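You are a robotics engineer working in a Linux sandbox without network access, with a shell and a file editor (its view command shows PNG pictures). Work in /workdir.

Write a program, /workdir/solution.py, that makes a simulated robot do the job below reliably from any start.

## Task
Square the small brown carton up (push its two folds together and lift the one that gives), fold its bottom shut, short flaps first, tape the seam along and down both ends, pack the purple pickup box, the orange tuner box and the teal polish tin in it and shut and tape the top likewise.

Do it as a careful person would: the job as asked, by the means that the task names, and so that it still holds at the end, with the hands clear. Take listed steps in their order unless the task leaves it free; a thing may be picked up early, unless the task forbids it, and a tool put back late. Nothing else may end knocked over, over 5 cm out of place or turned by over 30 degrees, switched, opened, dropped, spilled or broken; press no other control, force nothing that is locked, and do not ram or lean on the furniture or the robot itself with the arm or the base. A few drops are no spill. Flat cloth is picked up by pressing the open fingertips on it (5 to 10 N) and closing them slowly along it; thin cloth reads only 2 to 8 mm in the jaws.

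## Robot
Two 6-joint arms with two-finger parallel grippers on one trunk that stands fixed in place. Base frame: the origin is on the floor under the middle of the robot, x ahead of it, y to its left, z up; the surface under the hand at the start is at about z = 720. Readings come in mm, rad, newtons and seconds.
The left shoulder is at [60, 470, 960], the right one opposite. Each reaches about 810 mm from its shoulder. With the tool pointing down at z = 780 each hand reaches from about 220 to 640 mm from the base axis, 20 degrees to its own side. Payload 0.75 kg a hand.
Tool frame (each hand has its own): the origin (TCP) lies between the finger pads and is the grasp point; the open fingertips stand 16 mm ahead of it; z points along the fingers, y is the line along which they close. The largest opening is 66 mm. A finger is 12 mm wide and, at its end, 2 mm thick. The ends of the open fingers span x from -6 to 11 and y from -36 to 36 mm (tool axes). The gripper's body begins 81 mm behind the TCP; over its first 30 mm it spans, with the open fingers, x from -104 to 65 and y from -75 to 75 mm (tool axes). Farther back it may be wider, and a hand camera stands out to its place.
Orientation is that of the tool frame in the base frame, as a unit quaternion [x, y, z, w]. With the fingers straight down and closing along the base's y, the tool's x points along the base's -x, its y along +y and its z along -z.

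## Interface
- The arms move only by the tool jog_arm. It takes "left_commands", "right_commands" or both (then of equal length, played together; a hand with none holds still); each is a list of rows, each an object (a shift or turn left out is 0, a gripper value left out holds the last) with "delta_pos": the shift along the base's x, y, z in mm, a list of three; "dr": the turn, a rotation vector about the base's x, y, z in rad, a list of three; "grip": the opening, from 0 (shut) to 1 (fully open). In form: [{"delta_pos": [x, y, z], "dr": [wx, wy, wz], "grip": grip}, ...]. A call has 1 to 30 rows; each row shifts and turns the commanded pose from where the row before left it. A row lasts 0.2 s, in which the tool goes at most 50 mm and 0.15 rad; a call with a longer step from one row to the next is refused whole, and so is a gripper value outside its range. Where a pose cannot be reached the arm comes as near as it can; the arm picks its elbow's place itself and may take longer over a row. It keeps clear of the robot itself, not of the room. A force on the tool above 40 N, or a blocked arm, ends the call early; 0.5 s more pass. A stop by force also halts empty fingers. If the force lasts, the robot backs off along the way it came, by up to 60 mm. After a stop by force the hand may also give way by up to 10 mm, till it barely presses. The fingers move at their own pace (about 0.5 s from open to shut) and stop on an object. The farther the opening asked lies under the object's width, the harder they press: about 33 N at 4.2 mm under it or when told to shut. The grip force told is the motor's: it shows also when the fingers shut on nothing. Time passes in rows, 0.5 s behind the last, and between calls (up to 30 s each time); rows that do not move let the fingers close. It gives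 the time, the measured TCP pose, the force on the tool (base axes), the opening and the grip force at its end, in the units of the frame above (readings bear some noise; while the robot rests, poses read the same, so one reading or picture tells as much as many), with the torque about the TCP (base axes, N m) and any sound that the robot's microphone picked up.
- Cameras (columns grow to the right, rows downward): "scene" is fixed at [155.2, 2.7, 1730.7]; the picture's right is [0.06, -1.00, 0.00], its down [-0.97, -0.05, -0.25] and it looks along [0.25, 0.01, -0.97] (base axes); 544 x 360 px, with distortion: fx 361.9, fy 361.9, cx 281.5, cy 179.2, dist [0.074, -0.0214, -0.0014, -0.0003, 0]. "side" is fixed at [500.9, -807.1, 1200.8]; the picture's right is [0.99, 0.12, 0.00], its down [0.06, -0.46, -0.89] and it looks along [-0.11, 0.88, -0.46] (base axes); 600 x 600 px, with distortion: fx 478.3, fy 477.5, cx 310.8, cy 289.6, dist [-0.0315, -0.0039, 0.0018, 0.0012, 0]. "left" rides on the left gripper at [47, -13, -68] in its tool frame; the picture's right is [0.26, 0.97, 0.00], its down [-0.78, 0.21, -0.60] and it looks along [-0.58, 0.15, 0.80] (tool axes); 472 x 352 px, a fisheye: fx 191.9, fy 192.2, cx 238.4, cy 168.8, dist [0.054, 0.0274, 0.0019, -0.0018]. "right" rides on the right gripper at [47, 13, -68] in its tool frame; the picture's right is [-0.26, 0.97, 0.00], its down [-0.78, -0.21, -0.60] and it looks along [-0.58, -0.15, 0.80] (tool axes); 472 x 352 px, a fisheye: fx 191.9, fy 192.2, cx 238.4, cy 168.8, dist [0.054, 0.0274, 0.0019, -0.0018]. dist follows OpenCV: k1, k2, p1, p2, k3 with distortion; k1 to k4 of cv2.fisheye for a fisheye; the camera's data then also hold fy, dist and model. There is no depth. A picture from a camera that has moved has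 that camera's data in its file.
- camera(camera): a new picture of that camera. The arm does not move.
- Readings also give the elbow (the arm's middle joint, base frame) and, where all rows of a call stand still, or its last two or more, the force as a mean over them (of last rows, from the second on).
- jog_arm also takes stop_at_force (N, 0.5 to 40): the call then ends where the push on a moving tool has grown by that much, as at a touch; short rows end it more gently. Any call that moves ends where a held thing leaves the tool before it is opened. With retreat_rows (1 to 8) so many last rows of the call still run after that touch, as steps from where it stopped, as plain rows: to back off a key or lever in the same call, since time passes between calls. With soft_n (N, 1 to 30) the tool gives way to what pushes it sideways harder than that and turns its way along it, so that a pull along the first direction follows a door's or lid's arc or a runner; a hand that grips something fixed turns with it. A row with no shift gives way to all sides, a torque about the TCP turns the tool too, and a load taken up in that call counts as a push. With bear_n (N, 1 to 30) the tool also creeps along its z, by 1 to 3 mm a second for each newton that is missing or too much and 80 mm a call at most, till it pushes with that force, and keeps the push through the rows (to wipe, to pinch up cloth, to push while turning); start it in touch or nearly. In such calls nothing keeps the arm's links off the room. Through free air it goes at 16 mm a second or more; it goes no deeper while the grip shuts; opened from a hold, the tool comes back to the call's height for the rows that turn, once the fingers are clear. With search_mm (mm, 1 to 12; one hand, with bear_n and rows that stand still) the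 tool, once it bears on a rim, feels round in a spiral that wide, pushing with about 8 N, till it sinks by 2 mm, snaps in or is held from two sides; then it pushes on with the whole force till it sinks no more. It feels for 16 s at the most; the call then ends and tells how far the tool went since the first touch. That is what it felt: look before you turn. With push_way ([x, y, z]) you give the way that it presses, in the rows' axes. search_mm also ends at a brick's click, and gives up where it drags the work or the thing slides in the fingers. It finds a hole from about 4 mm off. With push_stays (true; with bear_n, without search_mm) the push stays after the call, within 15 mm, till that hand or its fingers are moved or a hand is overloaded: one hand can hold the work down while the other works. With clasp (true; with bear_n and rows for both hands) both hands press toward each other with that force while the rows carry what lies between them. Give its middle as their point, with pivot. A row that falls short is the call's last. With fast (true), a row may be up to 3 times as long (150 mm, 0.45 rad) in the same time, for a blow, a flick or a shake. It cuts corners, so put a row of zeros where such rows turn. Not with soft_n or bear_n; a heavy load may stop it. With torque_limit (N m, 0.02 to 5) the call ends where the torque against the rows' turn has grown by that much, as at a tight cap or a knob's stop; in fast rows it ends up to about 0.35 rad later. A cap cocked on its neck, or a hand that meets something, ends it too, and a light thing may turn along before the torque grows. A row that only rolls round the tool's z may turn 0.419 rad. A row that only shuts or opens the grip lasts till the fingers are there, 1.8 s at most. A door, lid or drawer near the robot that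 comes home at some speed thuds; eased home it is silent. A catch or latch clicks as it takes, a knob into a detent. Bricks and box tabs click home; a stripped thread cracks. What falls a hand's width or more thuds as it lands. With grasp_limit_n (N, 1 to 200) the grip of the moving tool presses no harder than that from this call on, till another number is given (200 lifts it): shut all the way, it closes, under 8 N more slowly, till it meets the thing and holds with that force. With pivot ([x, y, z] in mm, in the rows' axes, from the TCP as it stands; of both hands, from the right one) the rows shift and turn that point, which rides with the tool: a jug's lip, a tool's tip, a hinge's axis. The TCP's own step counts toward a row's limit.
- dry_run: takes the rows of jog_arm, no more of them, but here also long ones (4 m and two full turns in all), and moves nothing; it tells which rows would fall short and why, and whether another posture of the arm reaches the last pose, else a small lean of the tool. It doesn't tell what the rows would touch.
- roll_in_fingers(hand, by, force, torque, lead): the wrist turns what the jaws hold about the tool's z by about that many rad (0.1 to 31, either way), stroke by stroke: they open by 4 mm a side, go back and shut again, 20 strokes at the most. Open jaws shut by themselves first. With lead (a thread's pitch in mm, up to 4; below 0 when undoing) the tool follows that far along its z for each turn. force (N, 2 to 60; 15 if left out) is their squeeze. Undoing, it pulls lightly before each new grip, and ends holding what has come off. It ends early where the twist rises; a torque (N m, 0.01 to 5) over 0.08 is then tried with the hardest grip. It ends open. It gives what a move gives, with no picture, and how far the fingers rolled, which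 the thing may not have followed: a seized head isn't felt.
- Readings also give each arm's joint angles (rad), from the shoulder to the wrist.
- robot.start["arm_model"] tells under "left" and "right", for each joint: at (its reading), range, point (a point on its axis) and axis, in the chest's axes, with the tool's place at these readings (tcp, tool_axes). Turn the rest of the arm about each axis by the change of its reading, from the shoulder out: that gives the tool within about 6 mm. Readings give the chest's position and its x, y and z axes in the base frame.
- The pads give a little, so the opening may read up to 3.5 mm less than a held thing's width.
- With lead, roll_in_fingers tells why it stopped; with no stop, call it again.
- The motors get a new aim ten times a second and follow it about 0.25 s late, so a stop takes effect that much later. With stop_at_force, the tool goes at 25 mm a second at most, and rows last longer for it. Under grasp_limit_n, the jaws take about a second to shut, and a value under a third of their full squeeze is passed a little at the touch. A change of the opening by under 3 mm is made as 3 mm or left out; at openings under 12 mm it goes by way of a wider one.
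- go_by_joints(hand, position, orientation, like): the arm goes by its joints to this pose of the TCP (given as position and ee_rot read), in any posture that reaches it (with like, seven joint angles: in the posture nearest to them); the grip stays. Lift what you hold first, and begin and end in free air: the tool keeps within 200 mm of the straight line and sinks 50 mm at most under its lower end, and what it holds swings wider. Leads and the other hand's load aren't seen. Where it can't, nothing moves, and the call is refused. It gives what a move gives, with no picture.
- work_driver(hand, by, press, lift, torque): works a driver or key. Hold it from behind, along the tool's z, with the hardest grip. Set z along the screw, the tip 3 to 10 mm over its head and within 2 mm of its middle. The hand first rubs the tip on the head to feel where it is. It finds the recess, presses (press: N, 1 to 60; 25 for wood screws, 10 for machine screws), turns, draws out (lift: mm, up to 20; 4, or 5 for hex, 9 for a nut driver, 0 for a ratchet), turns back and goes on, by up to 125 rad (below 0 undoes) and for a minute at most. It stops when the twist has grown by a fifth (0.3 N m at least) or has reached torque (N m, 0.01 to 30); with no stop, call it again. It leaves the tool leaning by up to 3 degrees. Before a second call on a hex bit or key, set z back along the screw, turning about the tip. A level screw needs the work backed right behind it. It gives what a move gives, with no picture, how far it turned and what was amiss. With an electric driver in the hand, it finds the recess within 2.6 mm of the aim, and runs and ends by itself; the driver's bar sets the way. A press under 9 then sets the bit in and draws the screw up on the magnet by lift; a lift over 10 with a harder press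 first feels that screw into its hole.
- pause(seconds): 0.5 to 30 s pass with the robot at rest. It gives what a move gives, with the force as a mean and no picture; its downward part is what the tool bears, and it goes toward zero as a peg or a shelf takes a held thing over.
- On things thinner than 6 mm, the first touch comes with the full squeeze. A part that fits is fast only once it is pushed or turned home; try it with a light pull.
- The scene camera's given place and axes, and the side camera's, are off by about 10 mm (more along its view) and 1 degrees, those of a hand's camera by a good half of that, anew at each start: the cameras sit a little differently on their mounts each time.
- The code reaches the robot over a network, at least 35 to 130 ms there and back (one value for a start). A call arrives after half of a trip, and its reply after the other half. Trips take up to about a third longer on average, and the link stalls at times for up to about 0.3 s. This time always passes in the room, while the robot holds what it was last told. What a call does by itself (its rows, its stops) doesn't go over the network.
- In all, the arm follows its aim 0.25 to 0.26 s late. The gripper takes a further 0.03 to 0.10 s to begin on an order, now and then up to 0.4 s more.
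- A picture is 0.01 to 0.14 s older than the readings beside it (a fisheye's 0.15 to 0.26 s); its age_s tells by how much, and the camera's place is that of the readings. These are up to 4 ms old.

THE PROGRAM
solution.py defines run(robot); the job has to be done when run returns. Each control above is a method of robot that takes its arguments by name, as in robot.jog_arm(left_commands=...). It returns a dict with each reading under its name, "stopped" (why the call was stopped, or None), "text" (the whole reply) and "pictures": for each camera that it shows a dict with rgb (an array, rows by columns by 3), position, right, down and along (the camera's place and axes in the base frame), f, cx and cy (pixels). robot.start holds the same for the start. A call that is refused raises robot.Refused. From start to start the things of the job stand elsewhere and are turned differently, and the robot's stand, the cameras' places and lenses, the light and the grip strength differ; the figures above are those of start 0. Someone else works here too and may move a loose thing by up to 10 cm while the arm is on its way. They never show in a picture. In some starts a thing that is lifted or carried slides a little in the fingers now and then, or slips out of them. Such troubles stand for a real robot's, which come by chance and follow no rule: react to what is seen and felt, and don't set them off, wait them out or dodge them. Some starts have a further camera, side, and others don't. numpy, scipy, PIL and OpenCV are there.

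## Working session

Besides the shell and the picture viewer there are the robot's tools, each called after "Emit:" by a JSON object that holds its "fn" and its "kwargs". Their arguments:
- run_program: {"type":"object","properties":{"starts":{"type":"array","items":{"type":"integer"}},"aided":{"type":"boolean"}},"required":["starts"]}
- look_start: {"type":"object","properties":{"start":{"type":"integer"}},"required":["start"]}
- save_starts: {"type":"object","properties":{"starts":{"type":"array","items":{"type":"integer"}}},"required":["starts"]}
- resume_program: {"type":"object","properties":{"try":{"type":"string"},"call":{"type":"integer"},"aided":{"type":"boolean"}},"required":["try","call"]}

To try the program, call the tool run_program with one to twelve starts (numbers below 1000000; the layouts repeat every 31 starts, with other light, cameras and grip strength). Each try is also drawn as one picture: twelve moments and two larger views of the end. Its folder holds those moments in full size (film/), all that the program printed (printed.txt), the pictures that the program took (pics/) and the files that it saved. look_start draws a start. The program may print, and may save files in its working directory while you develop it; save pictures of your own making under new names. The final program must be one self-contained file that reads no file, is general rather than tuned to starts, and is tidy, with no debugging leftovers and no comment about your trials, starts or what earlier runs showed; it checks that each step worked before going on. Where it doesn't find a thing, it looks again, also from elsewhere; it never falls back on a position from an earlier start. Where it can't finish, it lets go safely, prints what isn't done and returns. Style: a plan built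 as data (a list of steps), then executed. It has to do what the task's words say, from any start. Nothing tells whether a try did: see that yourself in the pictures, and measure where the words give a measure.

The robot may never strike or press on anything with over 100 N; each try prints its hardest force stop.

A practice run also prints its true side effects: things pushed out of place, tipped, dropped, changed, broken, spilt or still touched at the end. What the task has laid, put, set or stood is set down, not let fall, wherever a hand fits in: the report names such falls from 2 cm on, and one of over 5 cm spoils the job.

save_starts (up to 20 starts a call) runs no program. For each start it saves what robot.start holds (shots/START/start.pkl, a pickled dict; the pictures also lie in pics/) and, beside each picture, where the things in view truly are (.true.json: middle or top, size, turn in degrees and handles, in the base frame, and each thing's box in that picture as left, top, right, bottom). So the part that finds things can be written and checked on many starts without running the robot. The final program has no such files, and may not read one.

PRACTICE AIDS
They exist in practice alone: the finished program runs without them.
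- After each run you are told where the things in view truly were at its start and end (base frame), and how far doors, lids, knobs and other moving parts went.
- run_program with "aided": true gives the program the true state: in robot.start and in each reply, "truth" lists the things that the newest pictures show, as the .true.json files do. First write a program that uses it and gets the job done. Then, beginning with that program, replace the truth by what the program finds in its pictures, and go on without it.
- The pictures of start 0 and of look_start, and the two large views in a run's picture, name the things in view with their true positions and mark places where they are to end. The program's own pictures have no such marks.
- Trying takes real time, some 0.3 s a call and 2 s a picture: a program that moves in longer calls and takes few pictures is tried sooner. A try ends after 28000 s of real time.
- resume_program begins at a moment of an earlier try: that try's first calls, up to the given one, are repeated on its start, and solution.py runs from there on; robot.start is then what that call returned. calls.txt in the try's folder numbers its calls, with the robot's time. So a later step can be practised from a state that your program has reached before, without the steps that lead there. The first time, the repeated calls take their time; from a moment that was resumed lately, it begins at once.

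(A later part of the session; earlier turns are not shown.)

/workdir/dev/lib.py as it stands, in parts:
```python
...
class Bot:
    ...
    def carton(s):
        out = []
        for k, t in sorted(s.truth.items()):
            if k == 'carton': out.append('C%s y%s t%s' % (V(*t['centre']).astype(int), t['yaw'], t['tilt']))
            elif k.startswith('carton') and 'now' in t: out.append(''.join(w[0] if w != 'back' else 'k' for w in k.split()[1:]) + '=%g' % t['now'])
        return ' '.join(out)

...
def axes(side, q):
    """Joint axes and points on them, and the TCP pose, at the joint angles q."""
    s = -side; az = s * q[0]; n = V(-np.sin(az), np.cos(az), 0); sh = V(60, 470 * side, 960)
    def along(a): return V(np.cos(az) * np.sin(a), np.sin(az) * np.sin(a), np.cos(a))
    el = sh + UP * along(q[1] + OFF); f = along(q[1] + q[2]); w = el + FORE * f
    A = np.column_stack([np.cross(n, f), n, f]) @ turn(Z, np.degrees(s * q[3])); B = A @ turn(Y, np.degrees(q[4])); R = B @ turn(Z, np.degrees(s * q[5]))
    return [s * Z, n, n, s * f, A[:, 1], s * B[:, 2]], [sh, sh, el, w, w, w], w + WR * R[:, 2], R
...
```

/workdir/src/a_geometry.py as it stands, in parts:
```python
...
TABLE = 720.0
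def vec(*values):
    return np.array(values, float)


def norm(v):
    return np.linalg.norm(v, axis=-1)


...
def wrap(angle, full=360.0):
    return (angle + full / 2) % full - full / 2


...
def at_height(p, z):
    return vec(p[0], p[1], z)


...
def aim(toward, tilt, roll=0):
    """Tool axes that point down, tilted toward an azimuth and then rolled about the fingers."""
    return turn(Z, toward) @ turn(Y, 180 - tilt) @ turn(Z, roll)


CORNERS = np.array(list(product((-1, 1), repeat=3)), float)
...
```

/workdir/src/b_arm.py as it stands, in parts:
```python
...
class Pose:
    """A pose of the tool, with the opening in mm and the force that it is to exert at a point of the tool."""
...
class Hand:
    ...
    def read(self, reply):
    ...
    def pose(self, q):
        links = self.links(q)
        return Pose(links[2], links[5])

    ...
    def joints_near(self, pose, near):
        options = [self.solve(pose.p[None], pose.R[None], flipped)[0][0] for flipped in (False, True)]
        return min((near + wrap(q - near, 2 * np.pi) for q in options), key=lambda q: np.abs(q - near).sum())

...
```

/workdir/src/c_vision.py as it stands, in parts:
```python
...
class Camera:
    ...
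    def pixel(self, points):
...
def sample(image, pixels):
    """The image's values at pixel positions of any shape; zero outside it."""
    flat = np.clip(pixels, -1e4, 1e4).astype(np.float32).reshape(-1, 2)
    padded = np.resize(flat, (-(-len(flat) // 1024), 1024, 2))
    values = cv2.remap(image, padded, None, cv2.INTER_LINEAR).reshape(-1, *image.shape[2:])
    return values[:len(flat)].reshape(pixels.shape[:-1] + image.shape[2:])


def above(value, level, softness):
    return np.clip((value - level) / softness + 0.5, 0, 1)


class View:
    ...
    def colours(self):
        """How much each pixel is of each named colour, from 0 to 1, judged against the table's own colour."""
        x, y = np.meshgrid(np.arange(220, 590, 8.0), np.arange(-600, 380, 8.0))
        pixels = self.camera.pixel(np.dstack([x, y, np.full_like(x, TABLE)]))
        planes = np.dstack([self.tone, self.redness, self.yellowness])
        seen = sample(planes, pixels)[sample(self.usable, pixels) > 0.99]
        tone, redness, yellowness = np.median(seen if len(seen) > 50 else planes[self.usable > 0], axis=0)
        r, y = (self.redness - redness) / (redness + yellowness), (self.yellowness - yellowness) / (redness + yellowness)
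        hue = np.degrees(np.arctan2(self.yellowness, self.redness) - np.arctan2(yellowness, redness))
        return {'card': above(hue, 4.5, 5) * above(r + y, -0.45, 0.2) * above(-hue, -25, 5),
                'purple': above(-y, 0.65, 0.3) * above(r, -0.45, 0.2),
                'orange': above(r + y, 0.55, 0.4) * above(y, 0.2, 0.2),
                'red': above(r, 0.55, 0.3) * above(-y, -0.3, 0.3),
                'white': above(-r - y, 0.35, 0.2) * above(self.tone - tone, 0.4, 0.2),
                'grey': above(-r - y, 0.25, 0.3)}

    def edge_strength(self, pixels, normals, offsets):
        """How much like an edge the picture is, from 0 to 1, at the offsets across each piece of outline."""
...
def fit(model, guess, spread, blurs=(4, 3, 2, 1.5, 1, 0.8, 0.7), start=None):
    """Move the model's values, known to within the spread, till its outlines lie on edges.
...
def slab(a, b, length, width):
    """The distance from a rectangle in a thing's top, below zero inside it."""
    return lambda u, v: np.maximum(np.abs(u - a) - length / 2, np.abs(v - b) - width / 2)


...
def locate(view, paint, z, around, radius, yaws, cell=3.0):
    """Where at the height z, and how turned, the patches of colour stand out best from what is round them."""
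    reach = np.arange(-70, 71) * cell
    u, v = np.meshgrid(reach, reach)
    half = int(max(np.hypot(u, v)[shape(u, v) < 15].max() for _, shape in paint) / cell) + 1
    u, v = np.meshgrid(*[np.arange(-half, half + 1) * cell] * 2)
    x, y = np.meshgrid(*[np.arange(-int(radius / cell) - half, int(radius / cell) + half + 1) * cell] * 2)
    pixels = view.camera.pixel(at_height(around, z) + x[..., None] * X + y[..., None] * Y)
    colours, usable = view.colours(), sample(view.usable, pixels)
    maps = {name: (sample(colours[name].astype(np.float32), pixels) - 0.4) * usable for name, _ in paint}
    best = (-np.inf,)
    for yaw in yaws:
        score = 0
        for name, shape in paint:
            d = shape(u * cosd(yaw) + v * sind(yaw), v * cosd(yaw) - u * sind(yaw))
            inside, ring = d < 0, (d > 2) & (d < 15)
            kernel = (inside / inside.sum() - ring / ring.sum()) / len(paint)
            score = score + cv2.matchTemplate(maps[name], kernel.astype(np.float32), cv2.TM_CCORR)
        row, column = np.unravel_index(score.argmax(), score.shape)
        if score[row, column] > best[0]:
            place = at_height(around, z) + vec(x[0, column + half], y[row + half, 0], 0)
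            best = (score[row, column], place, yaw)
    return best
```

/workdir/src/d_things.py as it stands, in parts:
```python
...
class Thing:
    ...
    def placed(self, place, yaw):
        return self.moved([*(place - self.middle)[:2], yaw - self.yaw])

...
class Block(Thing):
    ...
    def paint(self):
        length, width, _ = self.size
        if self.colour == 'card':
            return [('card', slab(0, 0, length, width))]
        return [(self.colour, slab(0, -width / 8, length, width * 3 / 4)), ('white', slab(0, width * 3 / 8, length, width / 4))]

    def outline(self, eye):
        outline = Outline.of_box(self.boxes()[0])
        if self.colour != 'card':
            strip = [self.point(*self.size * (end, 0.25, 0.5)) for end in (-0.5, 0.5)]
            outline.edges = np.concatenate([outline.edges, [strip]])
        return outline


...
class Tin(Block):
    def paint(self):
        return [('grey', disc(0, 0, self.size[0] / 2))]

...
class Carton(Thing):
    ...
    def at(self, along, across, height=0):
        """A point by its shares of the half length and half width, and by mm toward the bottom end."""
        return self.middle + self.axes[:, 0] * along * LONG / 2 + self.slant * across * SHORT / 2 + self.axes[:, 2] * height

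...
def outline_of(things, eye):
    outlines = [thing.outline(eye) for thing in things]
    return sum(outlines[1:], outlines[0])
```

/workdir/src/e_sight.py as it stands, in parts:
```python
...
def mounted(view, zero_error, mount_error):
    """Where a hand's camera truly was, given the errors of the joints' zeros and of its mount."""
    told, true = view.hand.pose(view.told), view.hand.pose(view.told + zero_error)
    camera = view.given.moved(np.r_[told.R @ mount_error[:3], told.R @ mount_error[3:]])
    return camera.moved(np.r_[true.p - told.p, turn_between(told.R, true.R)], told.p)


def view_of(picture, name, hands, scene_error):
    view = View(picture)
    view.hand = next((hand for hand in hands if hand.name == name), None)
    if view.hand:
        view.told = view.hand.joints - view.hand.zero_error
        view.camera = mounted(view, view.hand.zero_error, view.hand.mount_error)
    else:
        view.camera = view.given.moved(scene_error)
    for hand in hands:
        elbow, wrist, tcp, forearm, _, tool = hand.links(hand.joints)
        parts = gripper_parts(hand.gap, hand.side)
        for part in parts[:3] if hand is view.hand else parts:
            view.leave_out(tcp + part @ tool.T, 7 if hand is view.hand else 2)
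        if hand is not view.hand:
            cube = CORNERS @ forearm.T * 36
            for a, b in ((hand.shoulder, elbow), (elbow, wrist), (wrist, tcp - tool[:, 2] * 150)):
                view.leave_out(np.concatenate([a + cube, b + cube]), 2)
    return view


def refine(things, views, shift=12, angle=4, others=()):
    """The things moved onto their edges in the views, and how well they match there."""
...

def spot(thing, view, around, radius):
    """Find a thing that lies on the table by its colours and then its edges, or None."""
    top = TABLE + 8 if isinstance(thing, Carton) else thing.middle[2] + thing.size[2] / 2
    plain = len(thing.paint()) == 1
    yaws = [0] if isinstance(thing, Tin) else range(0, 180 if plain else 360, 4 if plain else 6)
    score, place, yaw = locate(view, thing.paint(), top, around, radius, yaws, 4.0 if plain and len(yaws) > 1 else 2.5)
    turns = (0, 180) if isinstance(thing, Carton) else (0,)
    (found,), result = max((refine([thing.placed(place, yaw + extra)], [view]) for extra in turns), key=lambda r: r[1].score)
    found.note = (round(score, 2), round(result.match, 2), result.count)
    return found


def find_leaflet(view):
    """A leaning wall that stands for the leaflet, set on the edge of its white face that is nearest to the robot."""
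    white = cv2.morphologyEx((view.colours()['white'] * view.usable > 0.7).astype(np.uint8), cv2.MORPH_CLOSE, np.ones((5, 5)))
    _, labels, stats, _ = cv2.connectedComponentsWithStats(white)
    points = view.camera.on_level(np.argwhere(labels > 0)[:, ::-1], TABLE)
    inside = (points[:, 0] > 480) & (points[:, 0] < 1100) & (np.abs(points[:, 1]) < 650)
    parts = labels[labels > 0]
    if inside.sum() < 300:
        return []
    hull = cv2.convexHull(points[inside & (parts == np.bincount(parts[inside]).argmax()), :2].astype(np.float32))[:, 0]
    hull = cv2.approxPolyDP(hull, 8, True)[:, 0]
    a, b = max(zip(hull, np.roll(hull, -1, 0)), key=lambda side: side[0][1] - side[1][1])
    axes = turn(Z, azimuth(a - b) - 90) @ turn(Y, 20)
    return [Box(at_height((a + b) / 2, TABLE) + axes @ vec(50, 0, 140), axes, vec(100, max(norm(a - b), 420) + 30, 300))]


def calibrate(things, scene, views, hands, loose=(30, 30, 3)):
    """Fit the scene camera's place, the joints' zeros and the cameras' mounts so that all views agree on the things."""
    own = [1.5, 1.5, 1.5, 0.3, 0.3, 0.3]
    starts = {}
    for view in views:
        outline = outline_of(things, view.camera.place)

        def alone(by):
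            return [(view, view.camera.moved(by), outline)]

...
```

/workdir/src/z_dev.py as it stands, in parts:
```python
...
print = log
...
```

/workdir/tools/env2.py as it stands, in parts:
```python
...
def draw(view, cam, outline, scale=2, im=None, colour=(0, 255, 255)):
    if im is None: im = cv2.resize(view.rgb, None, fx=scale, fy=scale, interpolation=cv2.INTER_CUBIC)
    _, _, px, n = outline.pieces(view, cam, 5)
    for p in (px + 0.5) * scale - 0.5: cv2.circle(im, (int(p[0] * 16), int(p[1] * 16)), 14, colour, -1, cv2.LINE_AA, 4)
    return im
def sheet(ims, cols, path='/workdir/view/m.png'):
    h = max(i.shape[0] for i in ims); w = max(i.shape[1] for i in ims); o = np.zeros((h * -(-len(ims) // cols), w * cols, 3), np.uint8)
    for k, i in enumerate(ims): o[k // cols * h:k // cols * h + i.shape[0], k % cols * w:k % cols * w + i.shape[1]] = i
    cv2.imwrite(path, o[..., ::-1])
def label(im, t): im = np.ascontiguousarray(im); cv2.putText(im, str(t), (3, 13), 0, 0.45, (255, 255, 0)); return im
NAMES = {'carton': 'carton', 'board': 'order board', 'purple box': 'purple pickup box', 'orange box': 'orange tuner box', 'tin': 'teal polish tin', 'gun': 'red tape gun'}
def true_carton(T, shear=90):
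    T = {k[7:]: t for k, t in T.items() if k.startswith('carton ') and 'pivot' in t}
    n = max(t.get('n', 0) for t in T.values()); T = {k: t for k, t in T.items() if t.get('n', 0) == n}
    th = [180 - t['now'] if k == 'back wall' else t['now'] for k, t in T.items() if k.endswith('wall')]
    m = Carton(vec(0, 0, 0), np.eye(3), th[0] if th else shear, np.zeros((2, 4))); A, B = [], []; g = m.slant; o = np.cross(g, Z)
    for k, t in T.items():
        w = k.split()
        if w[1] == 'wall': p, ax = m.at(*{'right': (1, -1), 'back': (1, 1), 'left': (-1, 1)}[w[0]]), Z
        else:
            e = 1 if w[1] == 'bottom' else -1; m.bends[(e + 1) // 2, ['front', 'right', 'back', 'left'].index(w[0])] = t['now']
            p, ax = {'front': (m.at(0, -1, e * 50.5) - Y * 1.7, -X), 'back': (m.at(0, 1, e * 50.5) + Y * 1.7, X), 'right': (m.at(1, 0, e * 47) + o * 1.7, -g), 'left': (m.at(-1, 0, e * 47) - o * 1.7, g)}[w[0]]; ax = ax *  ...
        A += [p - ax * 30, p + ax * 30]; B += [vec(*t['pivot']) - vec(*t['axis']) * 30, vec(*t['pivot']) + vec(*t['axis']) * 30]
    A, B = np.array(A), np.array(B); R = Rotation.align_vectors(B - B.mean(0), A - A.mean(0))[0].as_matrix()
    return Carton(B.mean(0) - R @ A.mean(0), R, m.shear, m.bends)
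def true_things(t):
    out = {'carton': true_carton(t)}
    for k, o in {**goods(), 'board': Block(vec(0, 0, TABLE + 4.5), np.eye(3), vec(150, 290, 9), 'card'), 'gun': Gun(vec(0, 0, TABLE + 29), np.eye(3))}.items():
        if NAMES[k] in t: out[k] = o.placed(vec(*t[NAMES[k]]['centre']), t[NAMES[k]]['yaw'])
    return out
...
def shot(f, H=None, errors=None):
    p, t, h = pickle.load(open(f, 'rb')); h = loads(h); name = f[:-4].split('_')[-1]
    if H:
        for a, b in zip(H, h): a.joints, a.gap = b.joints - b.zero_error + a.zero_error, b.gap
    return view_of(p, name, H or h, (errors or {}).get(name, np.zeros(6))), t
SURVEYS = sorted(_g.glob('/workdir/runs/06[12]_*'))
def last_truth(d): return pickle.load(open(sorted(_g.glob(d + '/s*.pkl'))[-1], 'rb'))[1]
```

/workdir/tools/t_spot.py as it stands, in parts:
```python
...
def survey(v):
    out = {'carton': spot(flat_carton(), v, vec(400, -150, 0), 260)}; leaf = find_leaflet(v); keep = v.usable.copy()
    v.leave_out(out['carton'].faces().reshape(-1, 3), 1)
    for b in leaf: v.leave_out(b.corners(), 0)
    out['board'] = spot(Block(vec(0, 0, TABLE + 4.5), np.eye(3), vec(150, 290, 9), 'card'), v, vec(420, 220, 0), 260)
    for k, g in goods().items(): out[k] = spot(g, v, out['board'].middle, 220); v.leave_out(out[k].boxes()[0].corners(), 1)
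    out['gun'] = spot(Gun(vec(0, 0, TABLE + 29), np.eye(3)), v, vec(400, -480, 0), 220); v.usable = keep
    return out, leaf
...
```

View /workdir/view/m.png

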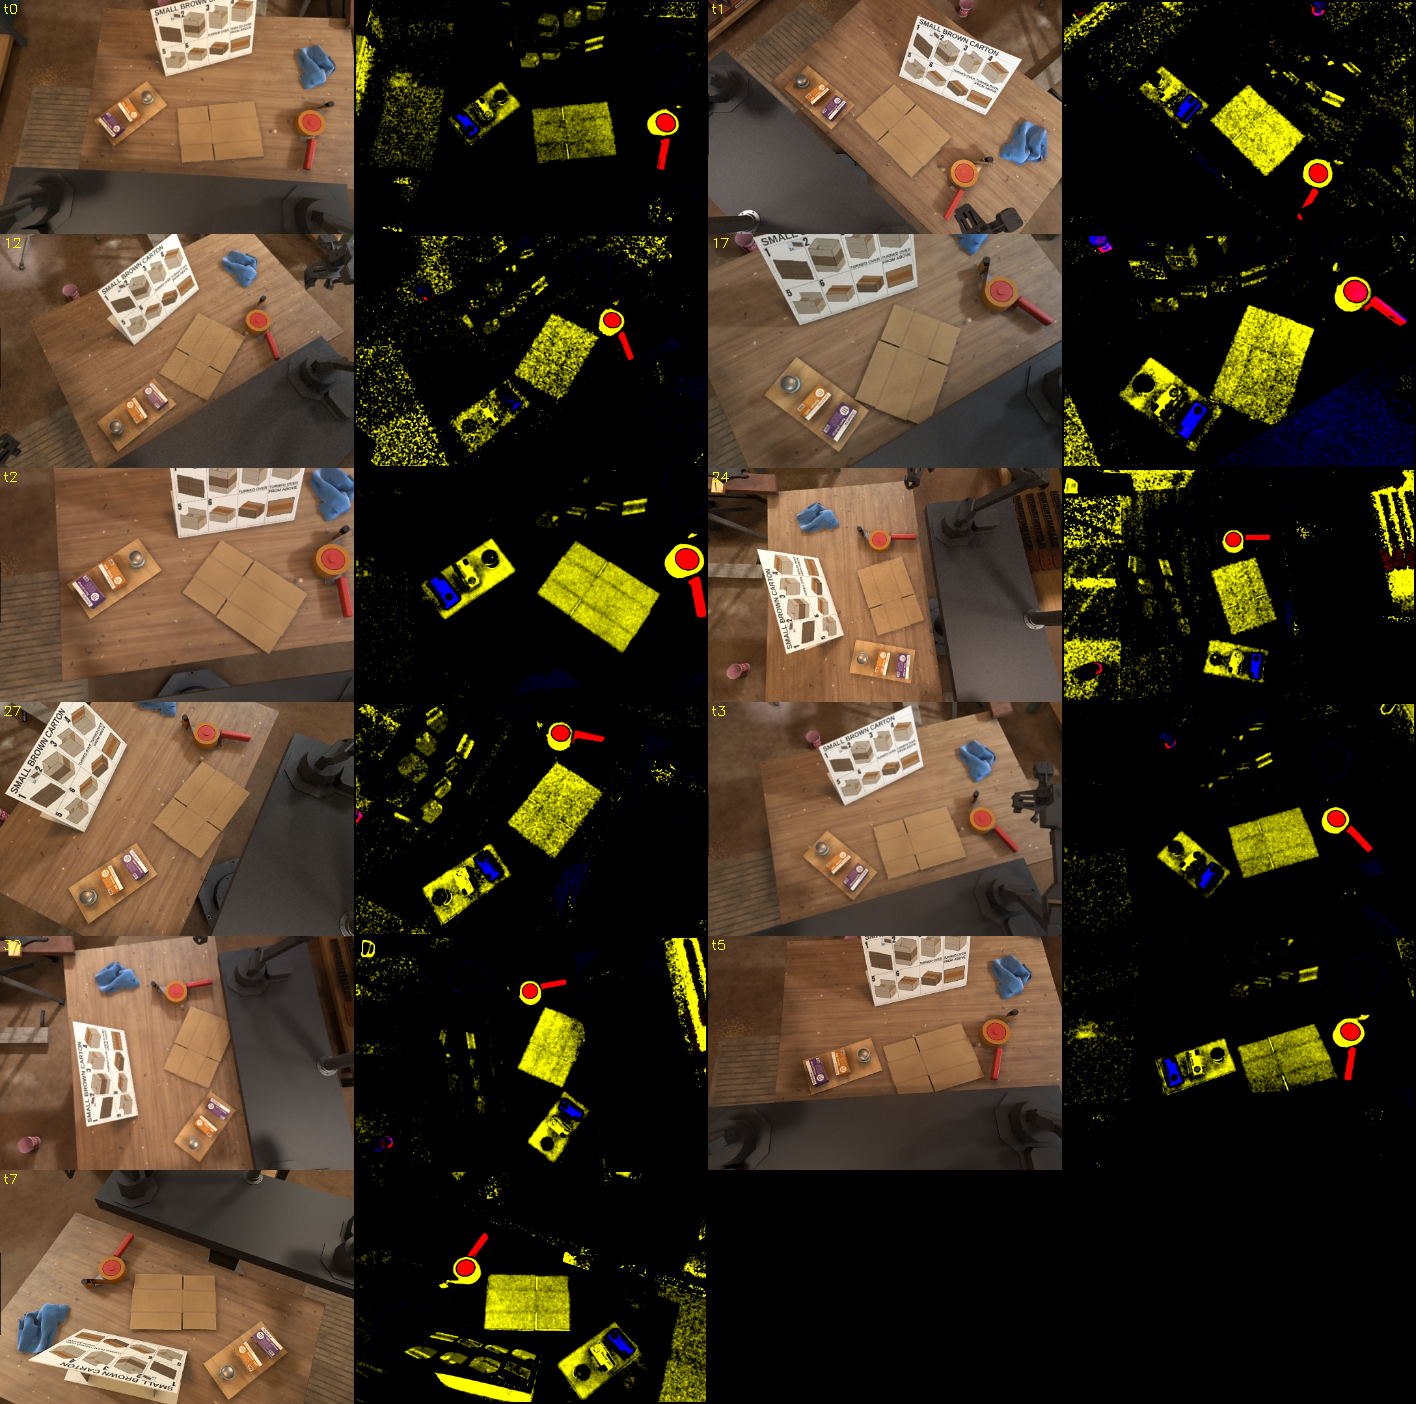

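```bash
cd /workdir; python3 - <<'E'
s=open('src/c_vision.py').read()
s=s.replace("above(hue, 4.5, 5)","above(hue, 3.8, 4)")
s=s.replace("maps = {name: (sample(colours[name].astype(np.float32), pixels) - 0.4) * usable for name, _ in paint}","maps = {name: (sample(colours[name].astype(np.float32), pixels) - 0.15) * usable for name, _ in paint}")
open('src/c_vision.py','w').write(s)
s=open('src/e_sight.py').read()
a=s.index('def spot('); b=s.index('def find_leaflet')
s=s[:a]+'''def slot_depth(carton, view):
    """How much darker the flat carton is where the slots between its upper flaps should be."""
    along, out = np.meshgrid(np.arange(-14, 15, 2.0), np.r_[-112:-58:4, 60:114:4])
    points = carton.at(-1, 1) + along[..., None] * carton.axes[:, 0] + out[..., None] * carton.axes[:, 2]
    pixels = view.camera.pixel(points)
    tones = sample(view.tone, pixels)[(sample(view.usable, pixels) > 0.99).all(1)]
    return np.median(tones) - tones.mean(0).min() if len(tones) else 0.0


def spot(thing, view, around, radius):
    """Find a thing that lies on the table by its colours and then its edges, or None."""
    top = TABLE + 8 if isinstance(thing, Carton) else thing.middle[2] + thing.size[2] / 2
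    plain = len(thing.paint()) == 1
    yaws = [0] if isinstance(thing, Tin) else range(0, 180 if plain else 360, 4 if plain else 6)
    score, place, yaw = locate(view, thing.paint(), top, around, radius, yaws, 4.0 if plain and len(yaws) > 1 else 2.5)
    found = thing.placed(place, yaw)
    if isinstance(thing, Carton):
        found = max(found, thing.placed(place, yaw + 180), key=lambda carton: slot_depth(carton, view))
    (found,), result = refine([found], [view])
    found.note = (round(score, 2), round(result.match, 2), result.count)
    return found


'''+s[b:]
a=s.index('def calibrate(')
s=s[:a]+'''def align(view, things):
    """How the view's camera has to be moved to see the things where they are taken to be, or None."""
    outline = outline_of(things, view.camera.place)

    def model(by):
        return [(view, view.given.moved(by), outline)]

    spread, step = ([16] * 3 + [4] * 3, 3) if view.hand else ([14] * 3 + [1.5] * 3, 1)
    tries = np.concatenate([np.zeros((1, 3)), CORNERS, np.eye(3) * 2, np.eye(3) * -2]) * step
    rough = max((fit(model, np.zeros(6), spread, (7, 6, 5, 4, 3, 2, 1.5), np.r_[0, 0, 0, angles]) for angles in tries),
                key=lambda result: result.score)
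    fine = fit(model, np.zeros(6), spread, (2, 1.5, 1, 1), rough.values)
    return fine.values if fine.match > 0.42 and fine.count > 80 else None


def calibrate(things, anchor, views, hands, loose=(30, 30, 3)):
    """Fit the cameras' places and the joints' zeros so that all views agree on the things, which the anchor showed.

    Gives the things, each hand's errors of zeros and mount, and how each view that was of use lay off."""
    wobble = [1.5, 1.5, 1.5, 0.3, 0.3, 0.3]
    starts = {anchor: np.zeros(6), **{view: align(view, things) for view in views}}
    starts = {view: by for view, by in starts.items() if by is not None}
    first = 24 + 3 * len(things)

    def parts(values):
        arms = {hand: (np.radians(part[:6]), part[6:]) for hand, part in zip(hands, values[:24].reshape(2, 12))}
        moved = [thing.moved(by) for thing, by in zip(things, values[24:first].reshape(-1, 3))]
        return moved, arms, dict(zip(starts, values[first:].reshape(-1, 6)))

    def model(values):
        moved, arms, offs = parts(values)
        outline = outline_of(moved, None)
        return [(view, (mounted(view, *arms[view.hand]) if view.hand else view.given).moved(by), outline)
                for view, by in offs.items()]

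    while True:
        spread = np.concatenate([[1.5, 1.5, 1.5, 4, 1.5, 3, 4, 4, 7, 0.6, 0.6, 0.6] * 2, list(loose) * len(things),
                                 *(wobble if view.hand else [10, 10, 10, 1, 1, 1] for view in starts)])
        start = np.concatenate([np.zeros(first), *starts.values()])
        moved, arms, offs = parts(fit(model, np.zeros(len(spread)), spread, (1, 1.5, 1.5, 1, 1, 0.8), start).values)
        odd = {view: norm(by / wobble) for view, by in offs.items() if view.hand}
        if max(odd.values(), default=0) < 5:
            return moved, arms, offs
        del starts[max(odd, key=odd.get)]
'''
s=s.replace("    view.hand = next(","    view.name, view.hand = name, next(").replace("scene_error):\n    view = View","error):\n    view = View").replace("view.given.moved(scene_error)\n","view.given.moved(error)\n")
open('src/e_sight.py','w').write(s)
E
cat > tools/t_survey.py <<'E'
exec(open('/workdir/tools/env2.py').read())
exec(open('/workdir/tools/t_spot.py').read().split('\n', 2)[2].split("if __name__")[0])
out = {}
for d in SURVEYS:
    H = [Hand('left'), Hand('right')]; fs = sorted(_g.glob(d + '/s*.pkl')); V = [shot(f, H)[0] for f in fs[:14]]; T = true_things(last_truth(d)); t0 = time.time()
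    things, leaf = survey(V[0]); print(d[-7:], ' '.join('%s %d,%d' % (k[0], o.note[0] * 100, o.note[1] * 100) for k, o in things.items()), 'slot %.2f %.2f' % tuple(slot_depth(things['carton'].moved([0, 0, a]), V[0]) for a in (0, 180)), '%.1fs' % (time.time() - t0))
    names = ['carton', 'board', 'purple box', 'orange box']; moved, arms, offs = calibrate([things[k] for k in names], V[0], V[1:], H)
    print('   ', len(offs), [np.r_[(a.middle - T[k].middle)[:2], wrap(a.yaw - T[k].yaw, 180 if k == 'board' else 360)].round(1).tolist() for a, k in zip(moved, names)], 'odd %.1f' % max(norm(b / vec(1.5, 1.5, 1.5, .3, .3, .3)) for v, b in offs.items() if v.hand), V[1] in offs, '%.0fs' % (time.time() - t0))
    out[d] = (dict(zip(names, moved)), [arms[h] for h in H], {v.name: b for v, b in offs.items() if not v.hand}, leaf, T)
pickle.dump(out, open('/workdir/view/surveys.pkl', 'wb'))
E
python3 tools/t_survey.py
```

```text
_start0 c 49,69 b 50,68 p 50,76 o 49,79 t 73,55 g 82,37 slot 0.46 0.01 0.5s
    12 [[-4.3, 3.6, 0.4], [-8.5, 5.0, 0.1], [-7.2, 4.3, -0.3], [-8.0, 5.8, 0.3]] odd 2.8 True 14s
_start1 c 89,41 b 44,64 p 73,78 o 58,50 t 74,60 g 75,48 slot 0.57 -0.00 0.5s
    13 [[3.5, 3.5, -0.0], [2.4, 56.3, 0.5], [4.0, 3.8, 0.2], [2.7, -33.6, -178.9]] odd 3.7 True 11s
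start12 c 64,60 b 47,56 p 45,81 o 46,56 t 77,48 g 83,46 slot 0.49 0.00 0.4s
    14 [[-110.0, 71.9, 90.0], [-18.2, 51.5, 0.7], [-10.8, 4.9, 0.6], [-38.0, 1.8, 2.5]] odd 4.6 True 8s
start17 c 74,41 b 45,43 p 76,71 o 54,67 t 78,52 g 80,44 slot 0.85 0.01 0.4s
    9 [[8.3, 6.9, -0.9], [53.8, 23.7, -1.2], [12.2, 7.7, -1.3], [11.2, 5.5, -1.4]] odd 3.6 True 8s
_start2 c 87,65 b 61,48 p 73,68 o 52,70 t 76,47 g 86,35 slot 0.57 -0.00 0.5s
    13 [[11.6, 0.8, -1.8], [24.6, -4.4, -1.2], [30.2, -3.9, -1.6], [26.7, -7.1, -3.1]] odd 4.3 True 8s
start24 c 72,72 b 56,75 p 71,83 o 58,82 t 68,51 g 83,44 slot 0.47 0.00 0.5s
    14 [[-81.6, 99.1, 90.6], [-3.0, 6.8, 0.6], [-3.7, 7.4, 0.5], [-3.3, 7.4, 0.7]] odd 2.3 True 10s
start27 c 77,48 b 47,59 p 65,77 o 52,67 t 74,57 g 83,53 slot 0.52 0.00 0.5s
    13 [[7.6, 10.7, 0.5], [42.5, 84.5, 0.9], [6.0, 12.7, 0.6], [4.4, 13.7, 0.5]] odd 1.9 True 10s
_start3 c 75,65 b 51,76 p 64,85 o 57,69 t 79,45 g 84,34 slot 0.41 0.01 0.5s
    14 [[-1.8, 2.8, 0.2], [-2.2, 3.1, 0.5], [-2.2, 2.8, 0.4], [-2.9, 2.7, 0.6]] odd 2.3 True 10s
start30 c 82,54 b 57,75 p 60,83 o 49,77 t 80,37 g 83,44 slot 0.29 0.02 0.5s
    14 [[24.5, 28.1, -0.4], [0.2, 5.0, 0.0], [0.1, 4.6, -0.1], [0.5, 5.1, -0.2]] odd 3.6 True 9s
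_start5 c 57,57 b 54,84 p 56,67 o 41,75 t 71,52 g 88,56 slot 0.69 0.02 0.5s
    14 [[3.1, 6.6, 0.0], [0.1, 6.5, 0.5], [0.4, 7.4, 0.3], [-0.2, 7.0, 0.2]] odd 1.9 True 9s
_start7 c 86,75 b 54,67 p 63,88 o 52,74 t 74,71 g 79,45 slot 0.66 0.00 0.5s
    14 [[0.7, 3.7, -0.1], [0.2, 2.4, -0.4], [1.3, 3.7, 0.2], [-0.3, 3.7, 0.1]] odd 3.7 True 8s<string>:33: UserWarning: Optimal rotation is not uniquely or poorly defined for the given sets of vectors.
```

```bash
cd /workdir; sed -i "s/    n = max(t.get('n', 0) for t in T.values()); T = {k: t for k, t in T.items() if t.get('n', 0) == n}/    n = max(t.get('n', 0) for t in T.values()); T = {k: t for k, t in T.items() if t.get('n', 0) == n or still}/; s/def true_carton(T, shear=90):/def true_carton(T, shear=90, still=False):/; s/out = {'carton': true_carton(t)}/out = {'carton': true_carton(t, still=True)}/" tools/env2.py; python3 - <<'E'
exec(open('/workdir/tools/env2.py').read())
exec(open('/workdir/tools/t_spot.py').read().split('\n', 2)[2].split("if __name__")[0])
ims=[]
for s in (1,12,17,27,2,30):
    d=f'/workdir/runs/062_start{s}'; v=shot(sorted(_g.glob(d+'/s*.pkl'))[0])[0]; things,leaf=survey(v)
    c=v.camera.pixel((things['board'].middle+things['carton'].middle)/2).astype(int); im=draw(v,v.camera,outline_of(list(things.values()),v.camera.place),2)
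    im=np.pad(im,((300,300),(300,300),(0,0)))[2*c[1]+300-220:2*c[1]+300+220,2*c[0]+300-240:2*c[0]+300+240]; ims.append(label(im,s))
sheet(ims,3)
E
```

```text
(no output)
```

View /workdir/view/m.png

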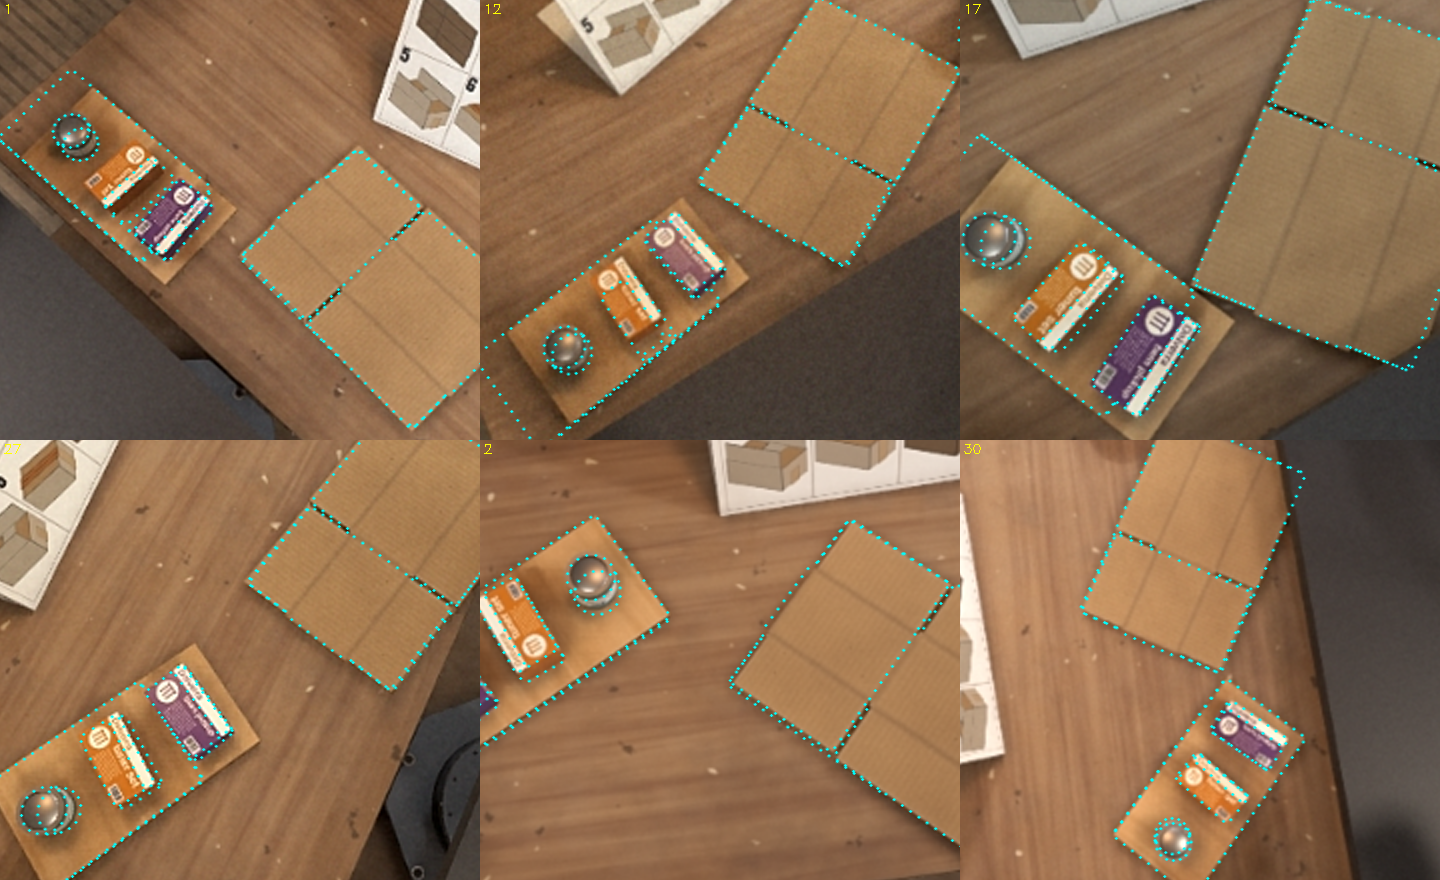

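```bash
cd /workdir; python3 - <<'E'
s=open('src/c_vision.py').read()
s=s.replace("""        return {'card': above""","""        maps = {'card': above""").replace("""                'grey': above(-r - y, 0.25, 0.3)}
""","""                'grey': above(-r - y, 0.25, 0.3)}
        return {**maps, 'any': np.max(list(maps.values()), axis=0)}
""")
s=s.replace('''    """Where at the height z, and how turned, the patches of colour stand out best from what is round them."""''','''    """For each yaw: how well and where, at the height z, the patches of colour stand out from what is round them."""''')
s=s.replace("    best = (-np.inf,)\n","    peaks = []\n").replace("""        if score[row, column] > best[0]:
            place = at_height(around, z) + vec(x[0, column + half], y[row + half, 0], 0)
            best = (score[row, column], place, yaw)
    return best""","""        peaks.append((score[row, column], yaw, at_height(around, z) + vec(x[0, column + half], y[row + half, 0], 0)))
    return peaks""")
open('src/c_vision.py','w').write(s)
s=open('src/d_things.py').read()
s=s.replace("""        if self.colour == 'card':
            return [('card', slab(0, 0, length, width))]""","""        if self.colour == 'any':
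            return [('any', slab(0, 0, length, width))]""").replace("self.colour != 'card'","self.colour != 'any'")
open('src/d_things.py','w').write(s)
s=open('src/e_sight.py').read()
a=s.index("    score, place, yaw = locate("); b=s.index('def find_leaflet')
s=s[:a]+'''    peaks = locate(view, thing.paint(), top, around, radius, yaws, 4.0 if plain and len(yaws) > 1 else 2.5)
    score, yaw, place = max(peaks)
    if isinstance(thing, Carton):
        guesses = [max(thing.placed(place, yaw), thing.placed(place, yaw + 180), key=lambda c: slot_depth(c, view))]
    else:
        rival = max((peak for peak in peaks if abs(wrap(peak[1] - yaw)) > 90), default=(0,))
        guesses = [thing.placed(place, yaw)] + ([thing.placed(rival[2], rival[1])] if rival[0] > 0.7 * score else [])
    (found,), result = max((refine([guess], [view]) for guess in guesses), key=lambda found: found[1].score)
    found.note = (round(score, 2), round(result.match, 2), result.count)
    return found


'''+s[b:]
s=s.replace("def calibrate(things, anchor, views, hands,","def calibrate(things, views, hands,").replace("agree on the things, which the anchor showed.","agree on the things.").replace("starts = {anchor: np.zeros(6), **{view: align(view, things) for view in views}}","starts = {view: align(view, things) for view in views}")
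open('src/e_sight.py','w').write(s)
E
sed -i "s/vec(150, 290, 9), 'card')/vec(150, 290, 9), 'any')/" tools/*.py
cat > tools/t_survey.py <<'E'
exec(open('/workdir/tools/env2.py').read())
exec(open('/workdir/tools/t_spot.py').read().split('\n', 2)[2].split("if __name__")[0])
out = {}; ims = []
for d in SURVEYS:
    if len(sys.argv) > 1 and d.split('start')[1] not in sys.argv: continue
    H = [Hand('left'), Hand('right')]; fs = sorted(_g.glob(d + '/s*.pkl')); V = [shot(f, H)[0] for f in fs[:14]]; T = true_things(last_truth(d)); t0 = time.time()
    things, leaf = survey(V[0]); names = [k for k in ['carton', 'board', 'purple box', 'orange box'] if k in T]; moved, arms, offs = calibrate([things[k] for k in names], V, H)
    _, ref, roffs = calibrate([T[k] for k in names], V, H, (0, 0, 0)); W = vec(1.5, 1.5, 1.5, .3, .3, .3)
    print(d[-7:], len(offs), len(roffs), *[np.r_[(a.middle - T[k].middle)[:2], wrap(a.yaw - T[k].yaw, 180 if k == 'board' else 360)].round().astype(int) for a, k in zip(moved, names)], 'odd %.1f %.1f' % tuple(max(norm(b / W) for v, b in o.items() if v.hand) for o in (offs, roffs)), end=' tcp ')
    for k in H:
        q = k.joints_near(Pose(vec(380, -100, 760), aim(-60 * k.side, 30)), vec(1, 0, 1.5, 0, 1, 0)); print((k.pose(q + arms[k][0]).p - k.pose(q + ref[k][0]).p).round().astype(int), end=' ')
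    print(); out[d] = (dict(zip(names, moved)), [arms[h] for h in H], {v.name: b for v, b in offs.items() if not v.hand}, leaf, T, [ref[h] for h in H], {v.name: b for v, b in roffs.items() if not v.hand})
    if len(sys.argv) > 1: sheet([label(draw(v, (mounted(v, *arms[v.hand]) if v.hand else v.given).moved(offs.get(v, np.zeros(6))), outline_of(moved, None), 1)[:352, :472], norm(offs[v] / W).round(1) if v in offs else 'out') for v in V[2:]], 3)
if len(sys.argv) == 1: pickle.dump(out, open('/workdir/view/surveys.pkl', 'wb'))
E
python3 tools/t_survey.py
```

```text
_start0 12 14 [-4  4  0] [-8  5  0] [-7  4  0] [-8  6  0] odd 2.9 3.8 tcp [ -2   1 -11] [-5  3  0] 
_start1 13 14 [3 1 0] [3 1 1] [3 1 0] [3 1 1] odd 1.4 1.8 tcp [3 1 0] [ 3  1 -1] 
start12 14 14 [-4  3 -1] [-1  4  0] [-2  3  0] [-1  3  0] odd 2.7 2.5 tcp [ 0  2 -2] [-3  2 -1] 
start17 11 14 [13 11 -2] [32 14 -2] [22 13 -2] [22 10 -2] odd 4.0 2.6 tcp [11  6 10] [8 1 1] 
_start2 13 14 [12  1 -2] [25 -4 -1] [30 -4 -2] [27 -7 -3] odd 4.4 4.3 tcp [19  9  7] [15 -3  2] 
start24 14 14 [-1  7  0] [-3  7  1] [-4  7  0] [-3  7  1] odd 2.3 2.7 tcp [1 5 1] [-2  6  0] 
start27 14 13 [ 9 11  1] [ 6 15  1] [ 7 14  1] [ 5 15  1] odd 4.5 3.5 tcp [13 10 -1] [ 6  8 -1] 
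_start3 14 14 [-1  3  0] [-2  3  0] [-2  3  0] [-3  3  1] odd 2.2 3.8 tcp [0 2 0] [-2  2 -1] 
start30 14 14 [-3  5  0] [0 5 0] [0 5 0] [0 5 0] odd 3.6 3.2 tcp [ 2  3 -2] [-3  2  0] 
_start5 14 14 [3 7 0] [0 6 0] [0 7 0] [0 7 0] odd 1.9 2.7 tcp [ 5  6 -2] [0 7 0] 
_start7 14 14 [1 4 0] [0 2 0] [1 4 0] [0 4 0] odd 3.6 4.0 tcp [ 3  3 -1] [0 3 0] 
```

```bash
cd /workdir; python3 tools/t_survey.py 17
```

```text
start17 11 14 [13 11 -2] [32 14 -2] [22 13 -2] [22 10 -2] odd 4.0 2.6 tcp [11  6 10] [8 1 1] 
```

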